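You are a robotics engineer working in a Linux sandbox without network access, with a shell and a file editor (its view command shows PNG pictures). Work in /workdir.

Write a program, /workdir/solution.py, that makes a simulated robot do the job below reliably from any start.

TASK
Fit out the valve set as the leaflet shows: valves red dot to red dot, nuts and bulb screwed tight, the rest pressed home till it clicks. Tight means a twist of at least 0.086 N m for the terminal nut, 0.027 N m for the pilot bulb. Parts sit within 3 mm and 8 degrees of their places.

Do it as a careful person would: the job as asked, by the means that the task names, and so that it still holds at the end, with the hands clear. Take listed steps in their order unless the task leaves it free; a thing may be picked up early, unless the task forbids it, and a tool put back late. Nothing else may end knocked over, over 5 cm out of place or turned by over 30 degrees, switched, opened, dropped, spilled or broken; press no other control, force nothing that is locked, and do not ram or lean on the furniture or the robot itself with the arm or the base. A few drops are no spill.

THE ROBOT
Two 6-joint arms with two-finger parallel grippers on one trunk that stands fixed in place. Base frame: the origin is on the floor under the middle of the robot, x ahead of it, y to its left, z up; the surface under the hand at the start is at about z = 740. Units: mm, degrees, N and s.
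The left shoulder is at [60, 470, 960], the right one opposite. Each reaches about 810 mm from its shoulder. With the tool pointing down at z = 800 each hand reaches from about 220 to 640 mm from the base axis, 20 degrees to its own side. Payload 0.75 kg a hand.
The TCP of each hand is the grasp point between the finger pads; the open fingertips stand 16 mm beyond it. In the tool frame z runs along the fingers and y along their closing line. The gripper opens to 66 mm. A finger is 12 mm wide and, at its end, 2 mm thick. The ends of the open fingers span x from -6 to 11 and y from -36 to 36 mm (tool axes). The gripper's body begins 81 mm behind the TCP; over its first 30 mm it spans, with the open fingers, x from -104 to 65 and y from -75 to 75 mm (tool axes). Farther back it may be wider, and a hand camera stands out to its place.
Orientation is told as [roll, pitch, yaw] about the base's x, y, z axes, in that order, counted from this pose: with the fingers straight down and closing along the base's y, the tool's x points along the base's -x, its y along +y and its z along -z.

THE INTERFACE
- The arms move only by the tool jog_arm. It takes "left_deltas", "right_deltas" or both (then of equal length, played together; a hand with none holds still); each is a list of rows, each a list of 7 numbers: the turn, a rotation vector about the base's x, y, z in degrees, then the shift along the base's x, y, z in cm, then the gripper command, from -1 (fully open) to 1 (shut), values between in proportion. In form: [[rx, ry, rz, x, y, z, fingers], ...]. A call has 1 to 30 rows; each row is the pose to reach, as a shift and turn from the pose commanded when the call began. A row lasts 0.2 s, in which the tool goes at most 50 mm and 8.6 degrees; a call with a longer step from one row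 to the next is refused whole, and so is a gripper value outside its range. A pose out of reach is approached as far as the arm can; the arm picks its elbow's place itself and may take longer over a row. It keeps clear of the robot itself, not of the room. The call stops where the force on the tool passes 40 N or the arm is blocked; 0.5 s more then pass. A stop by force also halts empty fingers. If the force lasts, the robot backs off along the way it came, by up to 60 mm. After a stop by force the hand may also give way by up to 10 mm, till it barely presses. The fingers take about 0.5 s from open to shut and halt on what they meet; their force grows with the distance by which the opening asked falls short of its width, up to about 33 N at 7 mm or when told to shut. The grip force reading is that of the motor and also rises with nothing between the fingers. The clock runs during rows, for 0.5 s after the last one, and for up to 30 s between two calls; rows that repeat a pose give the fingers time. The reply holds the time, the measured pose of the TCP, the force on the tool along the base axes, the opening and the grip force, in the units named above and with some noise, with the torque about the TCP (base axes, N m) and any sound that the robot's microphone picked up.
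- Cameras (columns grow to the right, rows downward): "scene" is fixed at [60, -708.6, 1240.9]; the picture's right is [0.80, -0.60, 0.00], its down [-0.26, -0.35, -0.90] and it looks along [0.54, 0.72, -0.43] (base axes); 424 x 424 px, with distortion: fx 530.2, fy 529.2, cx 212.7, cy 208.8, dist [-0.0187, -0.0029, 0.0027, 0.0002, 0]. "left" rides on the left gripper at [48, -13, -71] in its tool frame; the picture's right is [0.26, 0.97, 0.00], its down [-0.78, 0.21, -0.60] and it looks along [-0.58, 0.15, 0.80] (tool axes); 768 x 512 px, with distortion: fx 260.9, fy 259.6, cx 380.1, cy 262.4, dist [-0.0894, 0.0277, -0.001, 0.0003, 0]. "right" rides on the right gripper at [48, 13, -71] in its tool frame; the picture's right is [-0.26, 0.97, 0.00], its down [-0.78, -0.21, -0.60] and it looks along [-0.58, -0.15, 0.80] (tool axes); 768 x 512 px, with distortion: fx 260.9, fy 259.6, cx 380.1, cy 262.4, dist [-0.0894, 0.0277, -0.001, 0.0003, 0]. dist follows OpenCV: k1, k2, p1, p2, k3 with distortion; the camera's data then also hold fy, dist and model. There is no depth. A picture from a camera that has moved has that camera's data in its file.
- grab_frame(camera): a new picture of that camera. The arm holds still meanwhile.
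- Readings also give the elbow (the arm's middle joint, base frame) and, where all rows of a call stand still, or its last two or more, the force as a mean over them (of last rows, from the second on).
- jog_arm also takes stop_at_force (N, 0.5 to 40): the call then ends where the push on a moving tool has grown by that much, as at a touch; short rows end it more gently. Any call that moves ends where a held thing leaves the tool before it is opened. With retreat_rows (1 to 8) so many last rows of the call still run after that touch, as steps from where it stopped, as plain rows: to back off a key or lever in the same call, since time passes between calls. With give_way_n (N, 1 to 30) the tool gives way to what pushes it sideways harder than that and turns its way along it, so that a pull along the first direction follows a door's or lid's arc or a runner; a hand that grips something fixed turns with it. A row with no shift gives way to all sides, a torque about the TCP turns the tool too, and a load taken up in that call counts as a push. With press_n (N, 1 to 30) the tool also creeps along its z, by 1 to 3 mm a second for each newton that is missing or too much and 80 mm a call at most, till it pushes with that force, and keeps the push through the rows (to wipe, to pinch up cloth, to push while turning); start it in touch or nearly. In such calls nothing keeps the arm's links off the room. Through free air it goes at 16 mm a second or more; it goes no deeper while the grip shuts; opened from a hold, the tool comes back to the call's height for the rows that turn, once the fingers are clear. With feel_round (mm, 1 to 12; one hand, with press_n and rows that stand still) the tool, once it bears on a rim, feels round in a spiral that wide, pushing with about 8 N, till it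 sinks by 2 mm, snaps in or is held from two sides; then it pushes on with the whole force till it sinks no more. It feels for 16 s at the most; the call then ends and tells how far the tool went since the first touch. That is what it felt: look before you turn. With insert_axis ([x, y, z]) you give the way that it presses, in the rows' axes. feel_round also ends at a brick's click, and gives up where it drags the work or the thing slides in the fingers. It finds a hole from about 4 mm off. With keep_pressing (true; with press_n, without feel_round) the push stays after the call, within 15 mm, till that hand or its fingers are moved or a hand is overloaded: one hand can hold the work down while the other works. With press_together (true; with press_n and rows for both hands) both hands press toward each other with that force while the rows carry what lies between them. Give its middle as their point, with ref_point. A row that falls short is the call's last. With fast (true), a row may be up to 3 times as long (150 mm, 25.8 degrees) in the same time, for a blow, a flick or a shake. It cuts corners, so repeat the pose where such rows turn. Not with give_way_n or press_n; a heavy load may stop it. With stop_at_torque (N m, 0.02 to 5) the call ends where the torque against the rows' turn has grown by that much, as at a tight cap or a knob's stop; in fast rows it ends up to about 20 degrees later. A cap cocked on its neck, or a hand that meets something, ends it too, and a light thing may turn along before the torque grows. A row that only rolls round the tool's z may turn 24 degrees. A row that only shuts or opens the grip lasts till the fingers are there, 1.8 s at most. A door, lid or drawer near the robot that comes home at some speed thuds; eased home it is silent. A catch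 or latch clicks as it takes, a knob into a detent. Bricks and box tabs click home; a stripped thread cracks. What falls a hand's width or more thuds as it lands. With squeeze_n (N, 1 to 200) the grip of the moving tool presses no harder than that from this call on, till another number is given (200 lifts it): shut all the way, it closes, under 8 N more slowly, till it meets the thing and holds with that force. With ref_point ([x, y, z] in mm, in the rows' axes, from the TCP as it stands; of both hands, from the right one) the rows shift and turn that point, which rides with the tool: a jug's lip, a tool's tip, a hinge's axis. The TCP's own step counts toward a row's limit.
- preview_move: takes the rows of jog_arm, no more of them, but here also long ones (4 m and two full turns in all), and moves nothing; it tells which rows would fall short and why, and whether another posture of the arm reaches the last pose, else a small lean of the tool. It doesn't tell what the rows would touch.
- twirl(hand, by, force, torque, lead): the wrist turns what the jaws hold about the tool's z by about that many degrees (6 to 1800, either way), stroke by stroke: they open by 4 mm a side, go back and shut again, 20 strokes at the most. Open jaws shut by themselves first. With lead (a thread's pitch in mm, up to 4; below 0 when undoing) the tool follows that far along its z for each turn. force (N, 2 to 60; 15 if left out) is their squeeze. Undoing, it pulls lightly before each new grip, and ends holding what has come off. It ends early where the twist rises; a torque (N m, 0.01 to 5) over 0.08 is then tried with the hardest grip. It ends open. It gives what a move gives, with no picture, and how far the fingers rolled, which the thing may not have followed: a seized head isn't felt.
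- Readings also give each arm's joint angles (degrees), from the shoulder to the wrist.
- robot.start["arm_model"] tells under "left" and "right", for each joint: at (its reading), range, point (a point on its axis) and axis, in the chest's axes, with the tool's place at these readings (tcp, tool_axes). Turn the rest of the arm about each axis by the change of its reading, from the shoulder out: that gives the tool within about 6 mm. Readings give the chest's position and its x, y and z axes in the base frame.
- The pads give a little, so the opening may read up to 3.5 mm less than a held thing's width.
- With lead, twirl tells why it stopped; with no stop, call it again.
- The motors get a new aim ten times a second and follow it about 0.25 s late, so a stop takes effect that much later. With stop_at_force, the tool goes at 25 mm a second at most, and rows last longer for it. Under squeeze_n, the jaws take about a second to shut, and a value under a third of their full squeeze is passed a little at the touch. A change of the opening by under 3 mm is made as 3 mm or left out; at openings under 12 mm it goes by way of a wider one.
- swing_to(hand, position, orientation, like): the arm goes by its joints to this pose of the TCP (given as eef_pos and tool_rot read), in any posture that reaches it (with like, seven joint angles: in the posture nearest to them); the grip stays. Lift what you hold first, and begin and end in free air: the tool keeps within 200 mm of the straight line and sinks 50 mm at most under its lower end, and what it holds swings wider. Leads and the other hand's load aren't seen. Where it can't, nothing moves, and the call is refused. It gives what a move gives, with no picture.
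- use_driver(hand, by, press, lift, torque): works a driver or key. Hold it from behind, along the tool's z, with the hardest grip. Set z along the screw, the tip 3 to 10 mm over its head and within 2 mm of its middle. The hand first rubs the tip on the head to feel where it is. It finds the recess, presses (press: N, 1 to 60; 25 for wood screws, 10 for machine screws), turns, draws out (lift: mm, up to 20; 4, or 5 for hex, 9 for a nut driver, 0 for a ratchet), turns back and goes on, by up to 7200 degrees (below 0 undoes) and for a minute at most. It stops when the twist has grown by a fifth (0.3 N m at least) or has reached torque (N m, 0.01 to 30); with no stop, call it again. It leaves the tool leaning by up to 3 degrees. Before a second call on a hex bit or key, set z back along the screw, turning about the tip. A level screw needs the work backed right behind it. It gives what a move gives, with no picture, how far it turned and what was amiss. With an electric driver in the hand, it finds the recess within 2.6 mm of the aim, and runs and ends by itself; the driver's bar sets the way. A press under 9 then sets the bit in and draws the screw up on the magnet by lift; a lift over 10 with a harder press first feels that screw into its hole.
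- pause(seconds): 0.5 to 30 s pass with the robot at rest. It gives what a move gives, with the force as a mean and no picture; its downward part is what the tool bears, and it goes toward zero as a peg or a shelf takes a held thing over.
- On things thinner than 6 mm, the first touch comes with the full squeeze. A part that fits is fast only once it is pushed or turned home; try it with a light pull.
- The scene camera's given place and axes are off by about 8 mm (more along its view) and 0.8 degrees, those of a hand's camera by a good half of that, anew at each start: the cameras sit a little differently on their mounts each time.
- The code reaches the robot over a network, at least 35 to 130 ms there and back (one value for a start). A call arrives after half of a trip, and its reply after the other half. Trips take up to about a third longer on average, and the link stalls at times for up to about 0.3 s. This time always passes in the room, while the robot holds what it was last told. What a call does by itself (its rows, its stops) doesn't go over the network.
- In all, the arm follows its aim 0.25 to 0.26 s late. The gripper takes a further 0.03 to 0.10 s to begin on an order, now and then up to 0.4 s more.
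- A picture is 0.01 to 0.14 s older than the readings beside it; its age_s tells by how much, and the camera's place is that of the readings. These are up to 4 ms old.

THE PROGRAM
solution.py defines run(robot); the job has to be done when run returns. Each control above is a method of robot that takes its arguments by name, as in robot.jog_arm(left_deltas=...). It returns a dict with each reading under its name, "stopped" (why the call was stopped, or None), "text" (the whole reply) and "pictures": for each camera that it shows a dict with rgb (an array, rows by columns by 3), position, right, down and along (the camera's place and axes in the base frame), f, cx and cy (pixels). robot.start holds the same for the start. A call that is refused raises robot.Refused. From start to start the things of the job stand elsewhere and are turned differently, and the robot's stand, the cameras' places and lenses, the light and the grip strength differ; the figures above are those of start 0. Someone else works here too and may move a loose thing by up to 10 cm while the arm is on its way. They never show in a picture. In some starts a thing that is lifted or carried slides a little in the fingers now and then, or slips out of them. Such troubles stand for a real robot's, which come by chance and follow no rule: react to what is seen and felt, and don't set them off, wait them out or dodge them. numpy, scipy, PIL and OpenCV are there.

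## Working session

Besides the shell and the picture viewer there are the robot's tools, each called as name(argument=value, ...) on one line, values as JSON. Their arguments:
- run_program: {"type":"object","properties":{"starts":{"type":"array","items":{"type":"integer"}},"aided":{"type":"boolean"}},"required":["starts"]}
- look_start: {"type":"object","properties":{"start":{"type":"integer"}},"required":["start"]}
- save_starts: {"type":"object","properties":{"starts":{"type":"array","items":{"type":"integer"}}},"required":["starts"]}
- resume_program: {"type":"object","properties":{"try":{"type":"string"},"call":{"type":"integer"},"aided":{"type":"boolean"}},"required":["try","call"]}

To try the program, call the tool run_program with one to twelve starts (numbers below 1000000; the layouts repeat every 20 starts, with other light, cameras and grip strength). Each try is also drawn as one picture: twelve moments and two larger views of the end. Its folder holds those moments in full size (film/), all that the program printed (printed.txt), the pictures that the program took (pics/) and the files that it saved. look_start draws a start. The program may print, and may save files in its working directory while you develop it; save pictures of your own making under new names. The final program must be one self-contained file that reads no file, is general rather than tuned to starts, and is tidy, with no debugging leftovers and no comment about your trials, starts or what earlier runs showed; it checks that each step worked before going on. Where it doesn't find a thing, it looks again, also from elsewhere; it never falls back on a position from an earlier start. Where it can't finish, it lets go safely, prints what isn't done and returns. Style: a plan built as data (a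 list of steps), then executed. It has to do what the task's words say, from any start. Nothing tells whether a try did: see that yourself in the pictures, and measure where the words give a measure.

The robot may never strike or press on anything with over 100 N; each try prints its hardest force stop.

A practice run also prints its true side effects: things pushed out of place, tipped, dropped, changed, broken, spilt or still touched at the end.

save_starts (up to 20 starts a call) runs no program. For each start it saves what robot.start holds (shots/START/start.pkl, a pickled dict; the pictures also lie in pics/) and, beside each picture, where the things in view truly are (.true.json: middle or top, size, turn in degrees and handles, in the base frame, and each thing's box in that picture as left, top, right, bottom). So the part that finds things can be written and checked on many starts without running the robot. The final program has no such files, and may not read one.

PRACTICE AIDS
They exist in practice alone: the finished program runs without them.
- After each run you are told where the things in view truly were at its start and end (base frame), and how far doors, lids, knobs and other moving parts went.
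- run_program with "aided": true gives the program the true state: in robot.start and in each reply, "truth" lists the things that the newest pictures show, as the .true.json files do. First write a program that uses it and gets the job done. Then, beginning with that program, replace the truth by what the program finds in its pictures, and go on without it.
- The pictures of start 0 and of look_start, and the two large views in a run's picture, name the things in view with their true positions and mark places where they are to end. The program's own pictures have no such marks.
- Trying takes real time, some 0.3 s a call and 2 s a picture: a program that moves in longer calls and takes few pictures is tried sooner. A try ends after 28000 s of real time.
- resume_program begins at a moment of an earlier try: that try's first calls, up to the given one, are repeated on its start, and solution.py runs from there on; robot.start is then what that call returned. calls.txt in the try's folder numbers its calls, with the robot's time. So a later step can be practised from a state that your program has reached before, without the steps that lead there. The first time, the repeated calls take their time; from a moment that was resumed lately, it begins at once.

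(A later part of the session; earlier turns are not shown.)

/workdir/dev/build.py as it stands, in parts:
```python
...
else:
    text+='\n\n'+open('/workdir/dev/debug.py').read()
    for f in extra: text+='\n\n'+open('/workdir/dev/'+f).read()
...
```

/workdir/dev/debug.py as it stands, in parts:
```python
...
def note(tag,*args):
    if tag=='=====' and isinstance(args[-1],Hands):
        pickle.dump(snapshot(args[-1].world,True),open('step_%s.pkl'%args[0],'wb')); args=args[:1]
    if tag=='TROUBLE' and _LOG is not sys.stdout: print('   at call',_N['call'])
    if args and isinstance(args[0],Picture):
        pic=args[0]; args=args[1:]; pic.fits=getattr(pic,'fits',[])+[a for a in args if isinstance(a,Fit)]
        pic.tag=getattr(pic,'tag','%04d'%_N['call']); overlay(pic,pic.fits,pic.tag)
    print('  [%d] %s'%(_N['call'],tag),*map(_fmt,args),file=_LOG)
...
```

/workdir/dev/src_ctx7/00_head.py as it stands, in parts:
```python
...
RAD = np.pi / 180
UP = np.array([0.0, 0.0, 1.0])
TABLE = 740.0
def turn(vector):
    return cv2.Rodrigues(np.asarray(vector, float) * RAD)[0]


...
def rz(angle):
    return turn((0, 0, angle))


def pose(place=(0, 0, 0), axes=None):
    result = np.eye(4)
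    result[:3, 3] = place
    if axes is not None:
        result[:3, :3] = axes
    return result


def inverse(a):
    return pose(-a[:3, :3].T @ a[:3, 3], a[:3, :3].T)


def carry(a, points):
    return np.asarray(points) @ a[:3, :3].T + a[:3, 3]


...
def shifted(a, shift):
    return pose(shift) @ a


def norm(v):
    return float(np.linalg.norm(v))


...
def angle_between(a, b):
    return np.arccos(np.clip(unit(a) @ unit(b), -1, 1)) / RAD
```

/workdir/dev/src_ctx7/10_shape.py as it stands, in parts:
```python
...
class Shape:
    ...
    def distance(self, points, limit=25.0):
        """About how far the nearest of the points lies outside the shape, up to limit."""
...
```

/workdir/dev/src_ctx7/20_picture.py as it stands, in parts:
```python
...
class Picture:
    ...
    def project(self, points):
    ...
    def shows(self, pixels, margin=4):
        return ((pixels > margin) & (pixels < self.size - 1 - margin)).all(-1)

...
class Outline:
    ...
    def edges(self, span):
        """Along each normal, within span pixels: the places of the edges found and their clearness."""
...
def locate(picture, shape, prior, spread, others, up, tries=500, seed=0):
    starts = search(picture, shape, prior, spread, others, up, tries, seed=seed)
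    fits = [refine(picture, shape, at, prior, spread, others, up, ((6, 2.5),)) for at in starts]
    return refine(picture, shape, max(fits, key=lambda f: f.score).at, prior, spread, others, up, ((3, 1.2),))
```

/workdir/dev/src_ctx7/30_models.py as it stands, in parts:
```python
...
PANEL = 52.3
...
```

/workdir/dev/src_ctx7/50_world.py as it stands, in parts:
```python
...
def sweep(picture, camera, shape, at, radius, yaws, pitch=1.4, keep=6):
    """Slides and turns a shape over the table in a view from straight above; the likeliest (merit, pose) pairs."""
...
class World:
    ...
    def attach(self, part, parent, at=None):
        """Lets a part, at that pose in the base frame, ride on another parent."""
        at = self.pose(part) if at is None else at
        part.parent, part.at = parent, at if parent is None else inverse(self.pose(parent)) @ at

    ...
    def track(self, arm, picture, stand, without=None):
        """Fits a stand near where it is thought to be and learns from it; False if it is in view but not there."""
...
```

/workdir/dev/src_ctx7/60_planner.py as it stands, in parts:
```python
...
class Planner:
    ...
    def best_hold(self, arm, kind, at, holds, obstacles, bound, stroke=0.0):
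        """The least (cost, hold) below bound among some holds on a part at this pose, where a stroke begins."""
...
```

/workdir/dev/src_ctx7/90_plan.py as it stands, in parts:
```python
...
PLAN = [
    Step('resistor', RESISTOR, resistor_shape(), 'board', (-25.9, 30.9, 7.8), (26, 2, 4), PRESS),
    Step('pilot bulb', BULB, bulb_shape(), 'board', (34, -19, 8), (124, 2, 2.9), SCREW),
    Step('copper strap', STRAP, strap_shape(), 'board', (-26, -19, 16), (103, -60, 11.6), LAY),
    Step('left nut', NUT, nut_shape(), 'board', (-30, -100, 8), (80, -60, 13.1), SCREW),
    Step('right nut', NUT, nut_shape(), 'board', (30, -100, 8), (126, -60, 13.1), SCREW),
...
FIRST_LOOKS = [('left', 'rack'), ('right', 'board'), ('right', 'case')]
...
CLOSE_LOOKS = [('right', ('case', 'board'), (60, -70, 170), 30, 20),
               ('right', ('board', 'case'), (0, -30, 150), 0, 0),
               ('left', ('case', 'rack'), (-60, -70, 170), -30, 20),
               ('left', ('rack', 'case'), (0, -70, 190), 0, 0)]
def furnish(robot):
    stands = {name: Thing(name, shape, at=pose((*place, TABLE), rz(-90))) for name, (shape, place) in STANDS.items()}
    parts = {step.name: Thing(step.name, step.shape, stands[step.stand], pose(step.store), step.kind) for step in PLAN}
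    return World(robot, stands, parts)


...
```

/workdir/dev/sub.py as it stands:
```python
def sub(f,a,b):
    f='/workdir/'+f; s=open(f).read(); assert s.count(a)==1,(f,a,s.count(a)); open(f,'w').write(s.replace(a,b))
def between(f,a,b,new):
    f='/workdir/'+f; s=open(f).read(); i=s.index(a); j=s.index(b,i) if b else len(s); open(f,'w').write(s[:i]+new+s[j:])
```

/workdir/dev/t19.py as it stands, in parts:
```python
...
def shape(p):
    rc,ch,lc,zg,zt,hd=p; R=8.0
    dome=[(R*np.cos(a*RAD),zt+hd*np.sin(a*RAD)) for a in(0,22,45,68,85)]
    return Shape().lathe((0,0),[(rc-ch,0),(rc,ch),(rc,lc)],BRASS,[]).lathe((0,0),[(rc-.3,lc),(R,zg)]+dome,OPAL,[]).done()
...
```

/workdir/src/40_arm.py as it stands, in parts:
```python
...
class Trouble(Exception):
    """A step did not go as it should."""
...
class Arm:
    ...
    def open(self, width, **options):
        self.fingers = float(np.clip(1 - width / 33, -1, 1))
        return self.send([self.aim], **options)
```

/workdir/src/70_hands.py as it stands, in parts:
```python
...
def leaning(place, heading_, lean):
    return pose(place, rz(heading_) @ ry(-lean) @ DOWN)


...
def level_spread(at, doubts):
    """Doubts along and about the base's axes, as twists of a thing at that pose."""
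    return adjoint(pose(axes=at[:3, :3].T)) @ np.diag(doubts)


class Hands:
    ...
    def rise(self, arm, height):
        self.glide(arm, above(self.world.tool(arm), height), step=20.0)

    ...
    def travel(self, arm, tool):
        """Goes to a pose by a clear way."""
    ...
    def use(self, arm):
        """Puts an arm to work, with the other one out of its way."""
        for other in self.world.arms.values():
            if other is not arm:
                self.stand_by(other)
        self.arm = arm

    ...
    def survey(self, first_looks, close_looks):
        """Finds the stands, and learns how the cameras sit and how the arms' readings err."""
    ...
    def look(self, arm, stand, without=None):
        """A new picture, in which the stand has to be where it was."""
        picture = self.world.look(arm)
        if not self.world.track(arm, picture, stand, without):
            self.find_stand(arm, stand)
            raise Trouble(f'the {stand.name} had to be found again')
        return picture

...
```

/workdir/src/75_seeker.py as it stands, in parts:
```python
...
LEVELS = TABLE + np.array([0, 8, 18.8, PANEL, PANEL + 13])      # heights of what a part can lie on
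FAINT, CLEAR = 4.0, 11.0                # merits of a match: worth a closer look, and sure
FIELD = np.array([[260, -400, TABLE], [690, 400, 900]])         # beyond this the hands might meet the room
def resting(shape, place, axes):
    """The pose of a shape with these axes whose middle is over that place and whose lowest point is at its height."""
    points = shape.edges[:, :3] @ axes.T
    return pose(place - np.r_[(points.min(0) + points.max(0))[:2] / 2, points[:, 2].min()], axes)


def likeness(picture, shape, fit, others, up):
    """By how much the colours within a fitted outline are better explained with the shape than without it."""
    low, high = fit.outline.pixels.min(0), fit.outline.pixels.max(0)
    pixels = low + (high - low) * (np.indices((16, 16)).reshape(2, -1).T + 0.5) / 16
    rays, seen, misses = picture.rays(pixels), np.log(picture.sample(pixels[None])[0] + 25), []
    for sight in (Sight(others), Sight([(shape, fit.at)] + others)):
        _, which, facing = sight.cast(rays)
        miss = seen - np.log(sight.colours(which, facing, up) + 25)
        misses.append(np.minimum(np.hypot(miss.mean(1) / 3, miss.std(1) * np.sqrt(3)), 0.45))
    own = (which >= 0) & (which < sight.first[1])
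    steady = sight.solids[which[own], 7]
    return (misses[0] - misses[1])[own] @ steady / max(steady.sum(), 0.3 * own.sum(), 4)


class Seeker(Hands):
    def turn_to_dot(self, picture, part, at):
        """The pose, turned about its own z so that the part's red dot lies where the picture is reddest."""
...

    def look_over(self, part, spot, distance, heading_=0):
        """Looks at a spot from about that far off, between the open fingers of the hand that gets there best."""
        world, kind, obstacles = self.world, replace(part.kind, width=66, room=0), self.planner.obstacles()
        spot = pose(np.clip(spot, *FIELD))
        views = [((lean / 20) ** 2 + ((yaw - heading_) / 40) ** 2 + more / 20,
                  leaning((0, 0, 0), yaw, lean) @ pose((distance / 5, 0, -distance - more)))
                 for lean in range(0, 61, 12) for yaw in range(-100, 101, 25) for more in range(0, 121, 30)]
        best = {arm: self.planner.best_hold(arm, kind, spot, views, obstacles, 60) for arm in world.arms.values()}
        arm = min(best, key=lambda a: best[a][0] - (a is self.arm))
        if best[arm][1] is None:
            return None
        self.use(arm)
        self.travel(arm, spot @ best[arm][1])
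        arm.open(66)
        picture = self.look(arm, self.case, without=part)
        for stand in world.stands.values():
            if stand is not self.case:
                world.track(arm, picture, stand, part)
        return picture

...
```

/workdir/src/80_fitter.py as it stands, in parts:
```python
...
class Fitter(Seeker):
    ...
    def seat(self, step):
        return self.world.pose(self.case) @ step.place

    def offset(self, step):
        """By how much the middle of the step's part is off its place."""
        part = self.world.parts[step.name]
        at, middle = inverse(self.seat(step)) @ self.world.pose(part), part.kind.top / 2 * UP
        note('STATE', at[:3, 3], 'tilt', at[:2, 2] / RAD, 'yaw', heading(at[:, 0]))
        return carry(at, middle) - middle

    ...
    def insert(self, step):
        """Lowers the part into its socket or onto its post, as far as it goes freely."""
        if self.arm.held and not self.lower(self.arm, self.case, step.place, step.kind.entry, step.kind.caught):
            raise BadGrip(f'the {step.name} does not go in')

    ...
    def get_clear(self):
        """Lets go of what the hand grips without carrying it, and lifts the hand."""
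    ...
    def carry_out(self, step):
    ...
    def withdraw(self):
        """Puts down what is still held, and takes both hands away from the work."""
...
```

View /workdir/v.png

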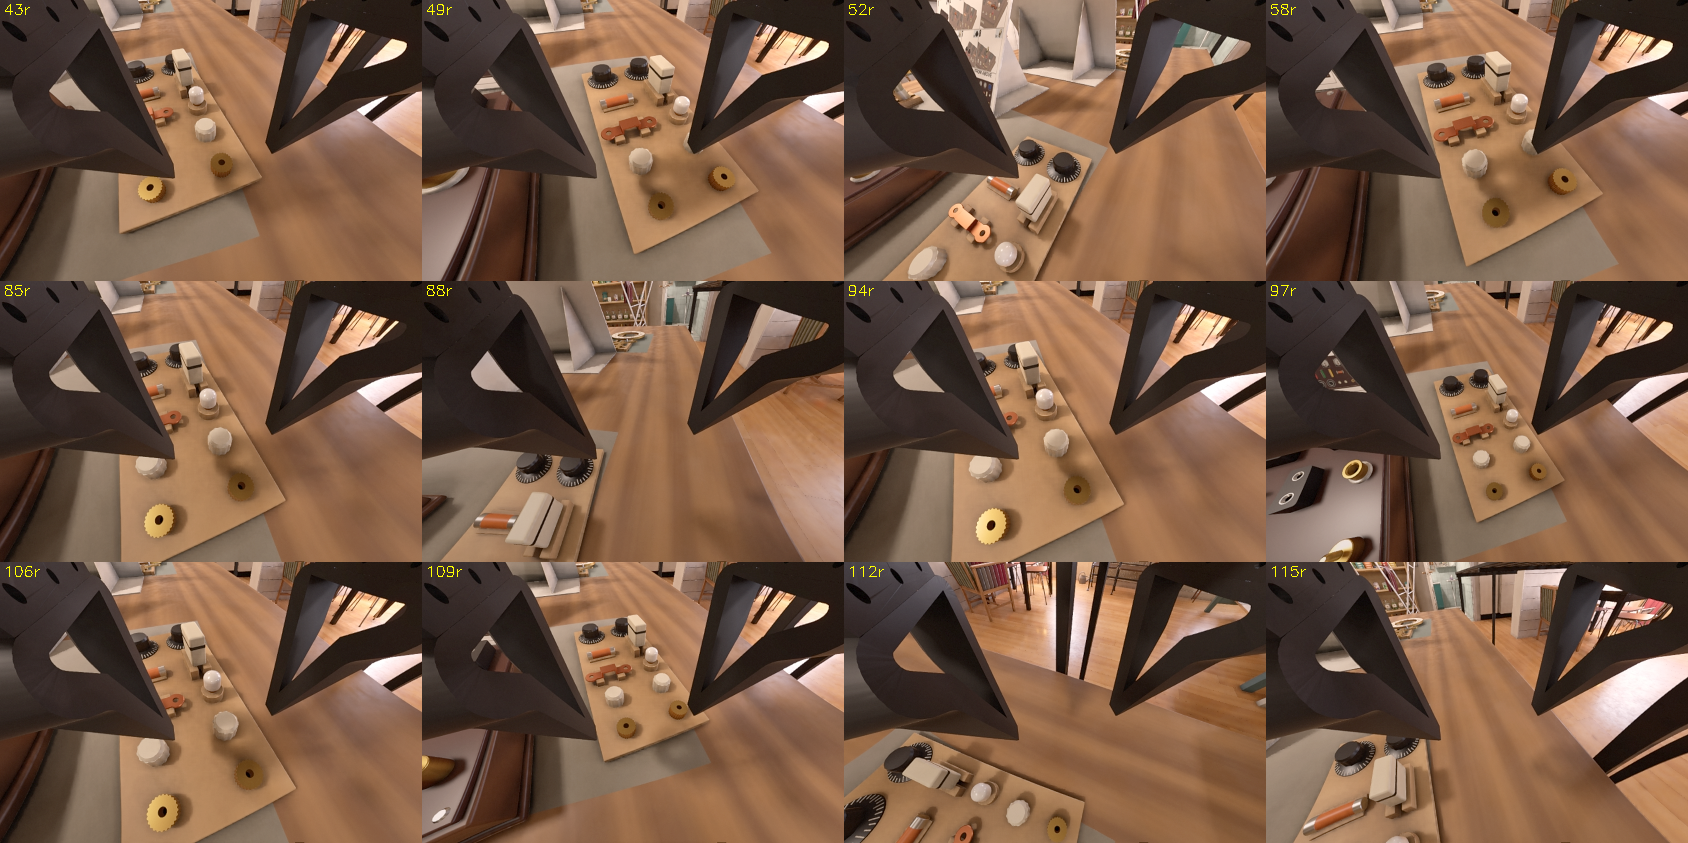

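```bash
cd /workdir; cat > /tmp/e.py <<'E'
import sys; sys.path.insert(0,'/workdir/dev')
from sub import *
f='src/75_seeker.py'
sub(f,'FAINT, CLEAR = 4.0, 11.0 ','FAINT, CLEAR = 4.0, 9.5  ')
between(f,'    def look_over(',None,'''    def look_over(self, part, spot, height, heading_=0):
        """Looks at a spot from about that high, between the open fingers of the hand that gets there best."""
        world, kind, obstacles = self.world, replace(part.kind, width=66, room=0), self.planner.obstacles()
        spot = pose(np.clip(spot, *FIELD))
        views = [((lean / 20) ** 2 + ((yaw - heading_) / 40) ** 2 + more / 20,
                  leaning((0, 0, 0), yaw, lean) @ pose((15, 0, -(height + more) / np.cos(lean * RAD))))
                 for lean in range(0, 49, 12) for yaw in range(-100, 101, 25) for more in range(0, 91, 30)]
        best = {arm: self.planner.best_hold(arm, kind, spot, views, obstacles, 60) for arm in world.arms.values()}
        arm = min(best, key=lambda a: best[a][0] - (a is self.arm))
        if best[arm][1] is None:
            return None
        self.use(arm)
        self.travel(arm, spot @ best[arm][1])
        arm.open(66)
        picture = self.look(arm, self.case, without=part)
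        for stand in world.stands.values():
            if stand is not self.case:
                world.track(arm, picture, stand, part)
        return picture

    def sweep_for(self, picture, part, spot):
        """Poses round a spot at which the picture has edges like the part's, standing or lying on something."""
        camera, obstacles = self.world.camera(self.arm), self.planner.obstacles(part)
        case, eye, found = inverse(self.world.pose(self.case)), camera[:3, 3], []
        for dx, dy, tilt in itertools.product((-90, 0, 90), (-90, 0, 90), part.kind.rests):
            tile = spot[:2] + (dx, dy)
            beside_case = float(max(abs(carry(case, (*tile, 0))[:2]) - (150, 95)))
            yaws = (0,) if len(part.kind.turns) > 2 or part.kind.dot else range(0, 360 // len(part.kind.turns), 12)
            for level in [TABLE + 5] * (beside_case > -45) + [TABLE + PANEL] * (beside_case < 45):
                at = resting(part.shape, np.r_[tile, level], turn(tilt))
                if picture.shows(picture.project(carry(inverse(camera), at[:3, 3])), -40):
                    found += sweep(picture, camera, part.shape, at, 48, range(0, 360, 12) if any(tilt) else yaws, 0.6, 3)
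        for _, at in sorted(found, key=lambda pair: -pair[0])[:24]:
            points = body(part, at)
            centre, lowest = points.mean(0), points[:, 2].min()
            for level in LEVELS[abs(LEVELS - lowest) < 20]:
                shift = (eye - centre) * (level - lowest) / (eye - centre)[2]
                if obstacles.distance(points + shift) > -2.5 - part.kind.sunk / 4 and (
                        level == TABLE or obstacles.distance(points + shift - 3 * UP) < -0.5):
                    yield shifted(at, shift)

    def matches(self, picture, part, poses, sockets):
        """How well the part fits the picture near each pose: (merit, pose) pairs, the best first.
        Only at the sockets may it reach into another thing."""
        camera, others, found = self.world.camera(self.arm), self.world.others(self.arm, part), []
        obstacles = self.planner.obstacles(part)
        for at in poses:
            spread = level_spread(at, (3, 3, 1, 2, 2, 7))
            fit = locate(picture, part.shape, inverse(camera) @ at, spread, others, camera[2, :3])
            at = camera @ fit.at
            place = at[:3, 3]
            possible = obstacles.distance(body(part, at)) > -4.5 or any(norm(place - s[:3, 3]) < 12 for s in sockets)
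            if possible and fit.count >= 20 and fit.support > 0.22 and norm(place - np.clip(place, *FIELD)) < 45:
                merit = fit.score + 35 * likeness(picture, part.shape, fit, others, camera[2, :3])
                note('match', picture, part.name, fit, 'score', fit.score, 'merit', merit, place, 'tilt', angle_between(at[:3, 2], UP)) if merit > FAINT else 0
                found.append((merit * 0.6 ** sum(norm(place - mirage) < 8 for mirage in part.mirages), at))
        found.sort(key=lambda pair: -pair[0])
        note('best', np.array([f[0] for f in found[:3]]))
        return [(merit, self.turn_to_dot(picture, part, at)) for merit, at in found if merit > FAINT]

    def sightings(self, part, sockets):
        """Looks where the part was, at the sockets and all around, and closer at the best matches."""
        last, middle, checked = self.world.pose(part), part.kind.top / 2 * UP, []
        likely = [last, *sockets]
        spots = [at[:3, 3] for at in likely] + [last[:3, 3] + 130 * rz(angle)[:, 0] for angle in range(0, 360, 60)]
        for spot, heading_ in zip(sorted(spots, key=lambda s: norm(s - last[:3, 3])), itertools.cycle((0, 50, -50))):
            picture = self.look_over(part, spot + middle, 115, heading_)
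            if picture is None:
                continue
            found = self.matches(picture, part, [*likely, *self.sweep_for(picture, part, spot)], sockets)
            places = ((merit, carry(at, middle)) for merit, at in found)
            fresh = ((merit, place) for merit, place in places if all(norm(place - p) > 8 for p in checked))
            for merit, place in itertools.islice(fresh, 2):
                checked.append(place)
                picture = self.look_over(part, place, 55 + middle[2])
                near = [at for _, at in found if norm(carry(at, middle) - place) < 20]
                for closer, at in self.matches(picture, part, near, sockets)[:1] if picture else ():
                    yield (merit + closer) / 2, at

    def seek(self, part, sockets):
        """Takes the first clear sighting of a part, or else the best one; tells whether there was any."""
        world, merit, at = self.world, 0, None
        part.searches += 1
        for sighting in self.sightings(part, sockets):
            merit, at = max((merit, at), sighting, key=lambda pair: pair[0])
            if merit > CLEAR:
                break
        if merit:
            under = [s for s in world.stands.values() if s.shape.distance(body(part, inverse(world.pose(s)) @ at)) < 3]
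            note('FOUND', part, merit, under[0] if under else None, at[:3, 3], 'tilt', angle_between(at[:3, 2], UP), 'moved', norm((at - world.pose(part))[:3, 3]))
            world.attach(part, under[0] if under else None, at)
            part.lost = False
        return not part.lost
''')
sub(f,'''def likeness(''','''def body(part, at):
    """Points on and in a part that has this pose."""
    return carry(at, np.r_[part.shape.edges[::4, :3], part.shape.solids[:, :3]])


def likeness(''')
sub('src/80_fitter.py','''        part = self.world.parts[step.name]
        return self.seek(part, [self.world.pose(part), self.seat(step),
                                self.world.pose(self.world.stands[step.stand]) @ pose(step.store)])
''','''        store = self.world.pose(self.world.stands[step.stand]) @ pose(step.store)
        return self.seek(self.world.parts[step.name], [self.seat(step), store])
''')
E
python /tmp/e.py
cat > dev/x_drop.py <<'E'
def run(robot):
    F=Fitter(furnish(robot),PLAN); F.survey(FIRST_LOOKS,CLOSE_LOOKS); W=F.world
    dropped=set(); rise=F.rise
    def bad_rise(arm,height):
        if height==28 and arm.held and arm.held.name not in dropped:
            dropped.add(arm.held.name); rise(arm,20); p=arm.held
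            arm.held=None; arm.open(p.kind.width+4); rise(arm,8); arm.open(0); note('DROPPED',p,arm.width)
            raise Trouble('dropped on purpose')
        rise(arm,height)
    F.rise=bad_rise
    for st in PLAN:
        if st.name in ('right nut','right wheel','red coil','second valve','first valve','right knob'): continue
        if 'screw' in st.actions: st=replace(st,actions=('fetch','insert','lay'))
        note('=====',st.name,F)
        try: F.carry_out(st)
        except Trouble as t:
            print('FAILED',st.name,t); F.get_clear()
            if F.arm.held: break
    F.withdraw()
E
python dev/build.py x_drop.py
```

```text
2128 lines
```

run_program(starts=[304,311,318,319])

```text
start 304: the program ran to its end; ended at 1112 s after 876 calls; force stops 0; side effects: none; picture: runs/021_start304/film.png
truly, at the start (base frame, mm): valve set case middle [483.0, -5.0, 777.0], turned -97.0 degrees; copper strap middle [559.0, -269.0, 760.0], turned -78.0 degrees; silvered valve middle [527.0, 233.0, 791.0], turned -74.0 degrees; silvered valve middle [650.0, 269.0, 791.0], turned -74.0 degrees; silvered valve middle [466.0, 215.0, 791.0], turned -74.0 degrees; blue valve middle [589.0, 251.0, 791.0], turned -74.0 degrees; red coil middle [614.0, 318.0, 787.0], turned -74.0 degrees; green coil middle [470.0, 277.0, 787.0], turned -74.0 degrees; yellow coil middle [542.0, 298.0, 787.0], turned -74.0 degrees; plug-in condenser middle [620.0, -315.0, 773.0], turned -78.0 degrees; resistor cartridge middle [608.0, -259.0, 754.0], turned -78.0 degrees; tuning wheel middle [670.0, -241.0, 758.0], turned -78.0 degrees; tuning wheel middle [682.0, -300.0, 758.0], turned -78.0 degrees; small knob middle [519.0, -273.0, 756.0], turned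 -78.0 degrees; small knob middle [532.0, -332.0, 756.0], turned -78.0 degrees; terminal nut middle [479.0, -281.0, 753.0], turned -78.0 degrees
truly, at the end (base frame, mm): valve set case middle [482.0, -5.0, 777.0], turned -97.0 degrees; copper strap middle [410.0, -100.0, 809.0], turned -98.0 degrees; silvered valve middle [527.0, 234.0, 791.0], turned -74.0 degrees; silvered valve middle [650.0, 269.0, 791.0], turned -74.0 degrees; silvered valve middle [539.0, -47.0, 837.0], turned -97.0 degrees; blue valve middle [530.0, -120.0, 837.0], turned -97.0 degrees; green coil middle [493.0, 69.0, 832.0], turned -99.0 degrees; yellow coil middle [488.0, 23.0, 832.0], turned -96.0 degrees; plug-in condenser middle [475.0, -82.0, 816.0], turned -97.0 degrees; resistor cartridge middle [481.0, -30.0, 802.0], turned -97.0 degrees; tuning wheel middle [439.0, 117.0, 804.0], turned -26.0 degrees; tuning wheel middle [698.0, -296.0, 758.0], turned -78.0 degrees; small knob middle [423.0, 7.0, 803.0], turned -22.0 degrees; small knob middle [548.0, -326.0, 756.0], turned -79.0 degrees; terminal nut middle [413.0, -77.0, 816.0], turned 42.0 degrees; terminal nut middle [507.0, -334.0, 753.0], turned -79.0 degrees
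resistor: dropped on purpose
   at call 28
pilot bulb: dropped on purpose
   at call 79
pilot bulb: the pilot bulb does not go in
   at call 168
pilot bulb: the pilot bulb was not found
   at call 235
pilot bulb: the pilot bulb was not found
   at call 267
pilot bulb: the pilot bulb was not found
   at call 299
pilot bulb: the pilot bulb was not found
   at call 334
pilot bulb: the pilot bulb was not found
   at call 366
FAILED pilot bulb the pilot bulb was not found
copper strap: dropped on purpose
   at call 379
left nut: dropped on purpose
   at call 423
left knob: dropped on purpose
   at call 465
left wheel: dropped on purpose
   at call 515
condenser: dropped on purpose
   at call 591
green coil: dropped on purpose
   at call 643
yellow coil: dropped on purpose
   at call 694
third valve: dropped on purpose
   at call 754
blue valve: dropped on purpose
   at call 809
cpu 225 calls 873

start 311: the program ran to its end; ended at 829 s after 648 calls; force stops 0; side effects: none; picture: runs/021_start311/film.png
truly, at the start (base frame, mm): valve set case middle [559.0, -8.0, 777.0], turned -84.0 degrees; copper strap middle [433.0, -254.0, 760.0], turned -83.0 degrees; silvered valve middle [464.0, 242.0, 791.0], turned -72.0 degrees; silvered valve middle [586.0, 282.0, 791.0], turned -72.0 degrees; silvered valve middle [404.0, 222.0, 791.0], turned -72.0 degrees; blue valve middle [525.0, 262.0, 791.0], turned -72.0 degrees; red coil middle [548.0, 330.0, 787.0], turned -72.0 degrees; green coil middle [405.0, 284.0, 787.0], turned -72.0 degrees; yellow coil middle [477.0, 307.0, 787.0], turned -72.0 degrees; plug-in condenser middle [490.0, -305.0, 773.0], turned -83.0 degrees; resistor cartridge middle [482.0, -247.0, 754.0], turned -83.0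 degrees; tuning wheel middle [545.0, -235.0, 758.0], turned -83.0 degrees; tuning wheel middle [553.0, -295.0, 758.0], turned -83.0 degrees; small knob middle [393.0, -255.0, 756.0], turned -83.0 degrees; small knob middle [400.0, -315.0, 756.0], turned -83.0 degrees; terminal nut middle [352.0, -260.0, 753.0], turned -83.0 degrees
truly, at the end (base frame, mm): valve set case middle [559.0, -8.0, 777.0], turned -84.0 degrees; copper strap middle [509.0, -116.0, 809.0], turned -84.0 degrees; silvered valve middle [464.0, 243.0, 791.0], turned -72.0 degrees; silvered valve middle [586.0, 282.0, 791.0], turned -72.0 degrees; silvered valve middle [622.0, -39.0, 837.0], turned -84.0 degrees; blue valve middle [630.0, -110.0, 837.0], turned -84.0 degrees; red coil middle [548.0, 331.0, 787.0], turned -72.0 degrees; green coil middle [553.0, 65.0, 832.0], turned 98.0 degrees; yellow coil middle [558.0, 20.0, 832.0], turned -84.0 degrees; plug-in condenser middle [568.0, -86.0, 816.0], turned -84.0 degrees; resistor cartridge middle [563.0, -34.0, 802.0], turned -84.0 degrees; tuning wheel middle [489.0, 100.0, 804.0], turned -144.0 degrees; tuning wheel middle [553.0, -294.0, 758.0], turned -82.0 degrees; small knob middle [498.0, -10.0, 803.0], turned -17.0 degrees; small knob middle [400.0, -314.0, 756.0], turned -82.0 degrees; terminal nut middle [507.0, -94.0, 816.0], turned 10.0 degrees
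resistor: dropped on purpose
   at call 29
pilot bulb: dropped on purpose
   at call 78
pilot bulb: the pilot bulb does not stand as it did
   at call 92
copper strap: dropped on purpose
   at call 139
left nut: dropped on purpose
   at call 184
left knob: dropped on purpose
   at call 228
left wheel: dropped on purpose
   at call 280
condenser: dropped on purpose
   at call 335
green coil: dropped on purpose
   at call 390
yellow coil: dropped on purpose
   at call 448
third valve: dropped on purpose
   at call 508
blue valve: dropped on purpose
   at call 580
cpu 117 calls 646

start 318: the program ran to its end; ended at 772 s after 660 calls; force stops 0; side effects: none; picture: runs/021_start318/film.png
truly, at the start (base frame, mm): valve set case middle [492.0, -3.0, 777.0], turned -85.0 degrees; copper strap middle [543.0, -251.0, 760.0], turned -83.0 degrees; silvered valve middle [473.0, 222.0, 791.0], turned -86.0 degrees; silvered valve middle [601.0, 232.0, 791.0], turned -86.0 degrees; silvered valve middle [409.0, 217.0, 791.0], turned -86.0 degrees; blue valve middle [537.0, 227.0, 791.0], turned -86.0 degrees; red coil middle [575.0, 288.0, 787.0], turned -86.0 degrees; green coil middle [426.0, 276.0, 787.0], turned -86.0 degrees; yellow coil middle [500.0, 282.0, 787.0], turned -86.0 degrees; plug-in condenser middle [599.0, -303.0, 773.0], turned -83.0 degrees; resistor cartridge middle [592.0, -245.0, 754.0], turned -83.0 degrees; tuning wheel middle [655.0, -234.0, 758.0], turned -83.0 degrees; tuning wheel middle [662.0, -293.0, 758.0], turned -83.0 degrees; small knob middle [502.0, -252.0, 756.0], turned -83.0 degrees; small knob middle [510.0, -312.0, 756.0], turned -83.0 degrees; terminal nut middle [462.0, -257.0, 753.0], turned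 -83.0 degrees
truly, at the end (base frame, mm): valve set case middle [492.0, -3.0, 777.0], turned -85.0 degrees; copper strap middle [441.0, -111.0, 809.0], turned -86.0 degrees; silvered valve middle [473.0, 222.0, 791.0], turned -85.0 degrees; silvered valve middle [600.0, 233.0, 791.0], turned -85.0 degrees; silvered valve middle [556.0, -34.0, 837.0], turned -85.0 degrees; blue valve middle [562.0, -107.0, 837.0], turned -86.0 degrees; red coil middle [575.0, 289.0, 787.0], turned -85.0 degrees; green coil middle [488.0, 71.0, 832.0], turned -85.0 degrees; yellow coil middle [492.0, 25.0, 832.0], turned -84.0 degrees; plug-in condenser middle [500.0, -81.0, 816.0], turned -86.0 degrees; resistor cartridge middle [496.0, -27.0, 802.0], turned -85.0 degrees; tuning wheel middle [425.0, 107.0, 804.0], turned -11.0 degrees; tuning wheel middle [660.0, -295.0, 758.0], turned -84.0 degrees; small knob middle [432.0, -4.0, 803.0], turned -19.0 degrees; small knob middle [507.0, -312.0, 756.0], turned -84.0 degrees; terminal nut middle [439.0, -88.0, 816.0], turned 47.0 degrees
resistor: dropped on purpose
   at call 28
pilot bulb: dropped on purpose
   at call 92
copper strap: dropped on purpose
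   at call 146
left nut: dropped on purpose
   at call 191
left knob: dropped on purpose
   at call 243
left knob: the fingers did not close on the left knob
   at call 262
left wheel: dropped on purpose
   at call 316
condenser: dropped on purpose
   at call 378
green coil: dropped on purpose
   at call 432
yellow coil: dropped on purpose
   at call 485
third valve: dropped on purpose
   at call 537
blue valve: dropped on purpose
   at call 592
cpu 119 calls 659

start 319: the program ran to its end; ended at 739 s after 622 calls; force stops 0; side effects: none; picture: runs/021_start319/film.png
truly, at the start (base frame, mm): valve set case middle [489.0, 5.0, 777.0], turned -88.0 degrees; copper strap middle [472.0, -248.0, 760.0], turned -77.0 degrees; silvered valve middle [493.0, 260.0, 791.0], turned -92.0 degrees; silvered valve middle [621.0, 256.0, 791.0], turned -92.0 degrees; silvered valve middle [429.0, 262.0, 791.0], turned -92.0 degrees; blue valve middle [557.0, 258.0, 791.0], turned -92.0 degrees; red coil middle [602.0, 315.0, 787.0], turned -92.0 degrees; green coil middle [452.0, 319.0, 787.0], turned -92.0 degrees; yellow coil middle [527.0, 317.0, 787.0], turned -92.0 degrees; plug-in condenser middle [533.0, -293.0, 773.0], turned -77.0 degrees; resistor cartridge middle [520.0, -237.0, 754.0], turned -77.0 degrees; tuning wheel middle [582.0, -219.0, 758.0], turned -77.0 degrees; tuning wheel middle [595.0, -277.0, 758.0], turned -77.0 degrees; small knob middle [432.0, -252.0, 756.0], turned -77.0 degrees; small knob middle [445.0, -311.0, 756.0], turned -77.0 degrees; terminal nut middle [392.0, -261.0, 753.0], turned -77.0 degrees
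truly, at the end (base frame, mm): valve set case middle [489.0, 5.0, 777.0], turned -88.0 degrees; copper strap middle [434.0, -101.0, 809.0], turned -88.0 degrees; silvered valve middle [493.0, 260.0, 791.0], turned -92.0 degrees; silvered valve middle [621.0, 256.0, 791.0], turned -92.0 degrees; silvered valve middle [551.0, -27.0, 837.0], turned -88.0 degrees; blue valve middle [554.0, -101.0, 837.0], turned -88.0 degrees; red coil middle [602.0, 315.0, 787.0], turned -92.0 degrees; green coil middle [488.0, 79.0, 832.0], turned -88.0 degrees; yellow coil middle [490.0, 33.0, 832.0], turned -86.0 degrees; plug-in condenser middle [494.0, -72.0, 816.0], turned -88.0 degrees; resistor cartridge middle [520.0, -238.0, 754.0], turned -78.0 degrees; tuning wheel middle [426.0, 118.0, 804.0], turned 2.0 degrees; tuning wheel middle [594.0, -280.0, 758.0], turned -78.0 degrees; small knob middle [429.0, 7.0, 803.0], turned -30.0 degrees; small knob middle [443.0, -312.0, 756.0], turned -78.0 degrees; terminal nut middle [432.0, -77.0, 816.0], turned 22.0 degrees
resistor: dropped on purpose
   at call 28
resistor: the resistor is out of reach
   at call 37
resistor: the resistor is out of reach
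   at call 45
resistor: the resistor is out of reach
   at call 53
resistor: the resistor is out of reach
   at call 61
resistor: the resistor is out of reach
   at call 69
resistor: the resistor is out of reach
   at call 77
FAILED resistor the resistor is out of reach
pilot bulb: dropped on purpose
   at call 90
copper strap: dropped on purpose
   at call 140
left nut: dropped on purpose
   at call 185
left knob: dropped on purpose
   at call 227
left wheel: dropped on purpose
   at call 285
condenser: dropped on purpose
   at call 339
green coil: dropped on purpose
   at call 393
yellow coil: dropped on purpose
   at call 448
third valve: dropped on purpose
   at call 499
blue valve: dropped on purpose
   at call 559
cpu 117 calls 621
```

```bash
cd /workdir; sed -n '/===== resistor/,/\[45\]/p' runs/021_start319/log.txt | grep -E "^  \[" | grep -v -E "glide|track" | cut -c1-170 | head -30; echo; sed -n '/===== pilot bulb/,/\[236\]/p' runs/021_start304/log.txt | grep -E "^  \[|heard" | grep -v -E "glide|track|FOOT|match" | cut -c1-190 | head -70
```

```text
  [16] ===== resistor
  [16] STATE [217.01  18.9  -48.55] tilt [0. 0.] yaw 10.14
  [16] grasp right 4.50 28.00 0
  [20] part resistor sup 0.46 n 111 score 13.99 [-0.44 -0.42 -0.13  0.   -0.05  0.88]
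  [20] part resistor sup 0.47 n 111 score 14.32 [-0.45 -0.4  -0.17  0.   -0.14  0.93]
  [22] part resistor sup 0.52 n 113 score 16.62 [-0.25  0.8   0.45 -0.    0.25 -0.99]
  [24] closed 40.90
  [28] DROPPED resistor 0.00
  [28] TROUBLE dropped on purpose
  [34] match resistor sup 0.49 n 49 score 9.91 merit 17.41 [ 520.83 -236.19  742.13] tilt 27.65
  [34] match resistor sup 0.51 n 56 score 11.50 merit 18.30 [ 521.98 -235.41  746.21] tilt 3.18
  [34] match resistor sup 0.50 n 61 score 11.42 merit 18.13 [ 521.81 -235.37  746.32] tilt 2.60
  [34] match resistor sup 0.50 n 61 score 11.27 merit 17.98 [ 521.94 -235.34  746.23] tilt 2.46
  [34] best [18.3  18.13 17.98]
  [37] match resistor sup 0.45 n 101 score 12.71 merit 19.42 [ 522.16 -235.67  745.66] tilt 3.74
  [37] match resistor sup 0.45 n 97 score 12.73 merit 19.14 [ 522.09 -235.62  745.69] tilt 3.33
  [37] match resistor sup 0.46 n 98 score 12.90 merit 19.32 [ 522.15 -235.65  745.58] tilt 3.38
  [37] match resistor sup 0.45 n 88 score 10.11 merit 17.04 [ 520.4  -236.26  744.79] tilt 27.16
  [37] best [19.42 19.32 19.14]
  [37] FOUND resistor 18.86 board [ 522.16 -235.67  745.66] tilt 3.74 moved 6.15
  [37] STATE [217.95  18.74 -50.3 ] tilt [-3.67 -0.74] yaw 11.01
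  [37] TROUBLE the resistor is out of reach
  [42] match resistor sup 0.52 n 58 score 13.23 merit 20.23 [ 521.89 -235.33  745.97] tilt 3.54
  [42] match resistor sup 0.51 n 59 score 12.39 merit 19.29 [ 521.6  -235.14  746.74] tilt 2.35
  [42] match resistor sup 0.52 n 60 score 13.00 merit 19.64 [ 521.29 -235.07  747.6 ] tilt 2.52
  [42] match resistor sup 0.52 n 61 score 12.72 merit 19.41 [ 521.23 -235.08  747.67] tilt 2.53
  [42] best [20.23 19.64 19.41]

  [65] ===== pilot bulb
  [65] STATE [185.7  125.71 -47.09] tilt [0. 0.] yaw 18.88
  [65] grasp right 0.13 -0.00 90
  [70] part pilot bulb sup 0.79 n 30 score 13.67 [-0.01 -0.1  -0.12  0.06 -0.02 -0.  ]
  [72] part pilot bulb sup 0.57 n 31 score 8.90 [-0.04  0.18  0.08 -0.02 -0.03 -0.  ]
  [75] closed 14.80
  [79] DROPPED pilot bulb 0.00
  [79] TROUBLE dropped on purpose
  [85] best [9.1  8.44 8.43]
  [88] best [13.57 12.27 11.47]
  [88] FOUND pilot bulb 11.33 None [ 593.89 -327.06  767.73] tilt 87.39 moved 33.49
  [88] STATE [182.89 146.45 -27.29] tilt [  6.65 -56.85] yaw -86.10
  [88] grasp right 3.92 -28.00 90
  [93] part pilot bulb sup 0.36 n 39 score 3.75 [-0.55 -0.18 -2.72  2.95 -0.2  -0.13]
  [93] part pilot bulb sup 0.44 n 37 score 7.42 [-0.73  1.82 -2.05  8.44 -0.15 -0.39]
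  [93] part pilot bulb sup 0.46 n 27 score 6.12 [ 1.41  1.6  -1.53  8.04 -7.29 -0.17]
  [95] part pilot bulb sup 0.18 n 24 score -0.61 [ 0.12  0.3   1.05  0.35  0.04 -0.02]
  [95] part pilot bulb sup 0.22 n 27 score 0.33 [ 0.38 -0.01 -1.39  0.25  0.07 -0.02]
  [95] part pilot bulb sup 0.35 n 21 score 2.15 [-1.14 -0.07  4.    2.91 -2.3   0.  ]
  [98] closed 14.70
  [100] part pilot bulb sup 0.28 n 21 score 1.29 [ 0.1  -0.23 -1.41 -0.81 -0.24  0.  ]
  [100] part pilot bulb sup 0.26 n 21 score 0.33 [-2.83  4.64 -3.09  2.62  1.82 -0.01]
  [100] part pilot bulb sup 0.47 n 22 score 3.46 [ 6.26 -8.81  5.91  6.17  3.31 -0.  ]
  [100] held 2 depth -3.25 change [-10.37   0.52  -8.58  -0.17   7.    -0.08]
  [103] part pilot bulb sup 0.15 n 23 score -1.67 [-0.04  1.1   0.81  0.02  0.16  0.43]
  [103] part pilot bulb sup 0.30 n 32 score -1.82 [ 1.54  0.05 12.67  2.61  1.88  1.37]
  [103] part pilot bulb sup 0.35 n 46 score 3.27 [-3.31  5.44 13.04 18.64 14.1   0.74]
  [103] held 2 depth -6.66 change [  1.33   0.62 -10.32   0.81   3.2   -1.17]
  [105] part pilot bulb sup 0.18 n 27 score -0.88 [ 0.08  0.56  0.26 -0.31  0.31  0.36]
  [105] part pilot bulb sup 0.27 n 36 score 1.00 [-0.45  1.69  7.54  1.89  2.8   0.19]
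  [105] part pilot bulb sup 0.27 n 55 score 2.26 [-1.11  2.35  8.36 13.42  6.33 -0.21]
  [105] held 1 depth -9.79 change [ 1.97  0.08 -5.09  1.54  3.    0.31]
  [108] missed [ 2.76  1.05 12.  ]
  [112] missed [ 1.97  0.65 13.2 ]
  [116] missed [ 1.64  2.06 11.86]
  [118] part pilot bulb sup 0.27 n 32 score 1.49 [ 0.29 -0.89 -1.38 -2.43  0.19  0.03]
  [118] part pilot bulb sup 0.27 n 32 score 1.86 [-0.38  1.    3.97  3.57  2.56 -0.05]
  [118] part pilot bulb sup 0.28 n 38 score 2.23 [-1.1   0.3   2.77  6.2   4.93 -1.32]
  [118] held 0 depth -7.89 change [-0.16  0.06  0.1   1.3  -2.05  0.24]
  [121] missed [ 1.76  0.86 14.06]
  [125] missed [ 1.33  0.52 12.98]
  [129] missed [ 1.49  0.37 12.24]
  [131] part pilot bulb sup 0.31 n 34 score 3.56 [-0.41 -0.14 -1.16  1.16  0.77 -0.34]
  [131] part pilot bulb sup 0.32 n 34 score 3.75 [-0.46 -0.08 -1.    1.29  0.87 -0.51]
  [131] part pilot bulb sup 0.30 n 29 score 2.75 [ 0.02 -0.4  -2.14 -2.93 -0.82 -0.34]
  [131] held 0 depth -7.10 change [ 0.33 -0.28  0.17  0.    1.37  0.43]
  [134] missed [ 1.74 -0.38 12.76]
  [138] missed [ 1.22  1.21 12.02]
  [142] missed [ 0.47  0.02 14.99]
  [144] part pilot bulb sup 0.26 n 32 score -0.05 [-0.17  2.15  5.79 -0.89  0.67  0.31]
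  [144] part pilot bulb sup 0.27 n 31 score 2.18 [-0.09 -0.12 -0.92 -0.67  0.   -0.17]
  [144] part pilot bulb sup 0.26 n 48 score -2.88 [ -1.16   4.56   3.52 -38.92 -26.35   0.99]
  [144] held 0 depth -12.82 change [-0.17  0.27 -0.53  1.07 -0.44 -0.06]
  [147] missed [ 0.53  1.36 13.49]
  [151] missed [ 0.45  0.7  14.32]
  [155] missed [ 1.07 -0.21 13.01]
  [157] part pilot bulb sup 0.24 n 31 score 1.05 [-0.42  0.04  0.39  0.64  1.07 -0.36]
  [157] part pilot bulb sup 0.24 n 29 score 0.95 [ 0.01  0.38  0.96 -0.93 -0.    0.17]
  [157] part pilot bulb sup 0.18 n 50 score -4.21 [ -1.62   4.37   8.36 -39.36 -23.37  -0.57]
  [157] held 0 depth -13.40 change [ 0.06 -0.29 -0.16  0.5   1.04  0.6 ]
  [160] missed [ 0.73  0.44 12.68]
  [164] missed [ 0.04  0.31 14.28]
  [168] missed [ 1.45 -1.48 14.03]
  [168] TROUBLE the pilot bulb does not go in
  [175] part pilot bulb sup 0.32 n 33 score 3.59 [-0.25  0.19  1.09 -0.36  0.59 -0.22]
  [175] part pilot bulb sup 0.39 n 21 score 2.09 [-0.1   1.96  1.97 -5.02 -1.02  0.83]
  [175] part pilot bulb sup 0.37 n 20 score 2.23 [ 0.44  1.15  2.21 -8.25 -2.38  1.12]
  [175] held 0 depth -14.44 change [-0.1  -0.13 -0.19  0.61 -0.05  0.38]
  [177] part pilot bulb sup 0.39 n 23 score 1.27 [-0.28  2.18  4.15 -5.15 -0.63  0.34]
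  [177] part pilot bulb sup 0.40 n 21 score 2.39 [-0.5   2.72  2.53 -1.85  0.28  1.  ]
```

```bash
cd /workdir; python dev/ov.py 021_start304 0085 0088 0093 0095 0100 0105 0131 0177 cols=4 s=1.9 crop=270,140,220,220
```

```text
(no output)
```

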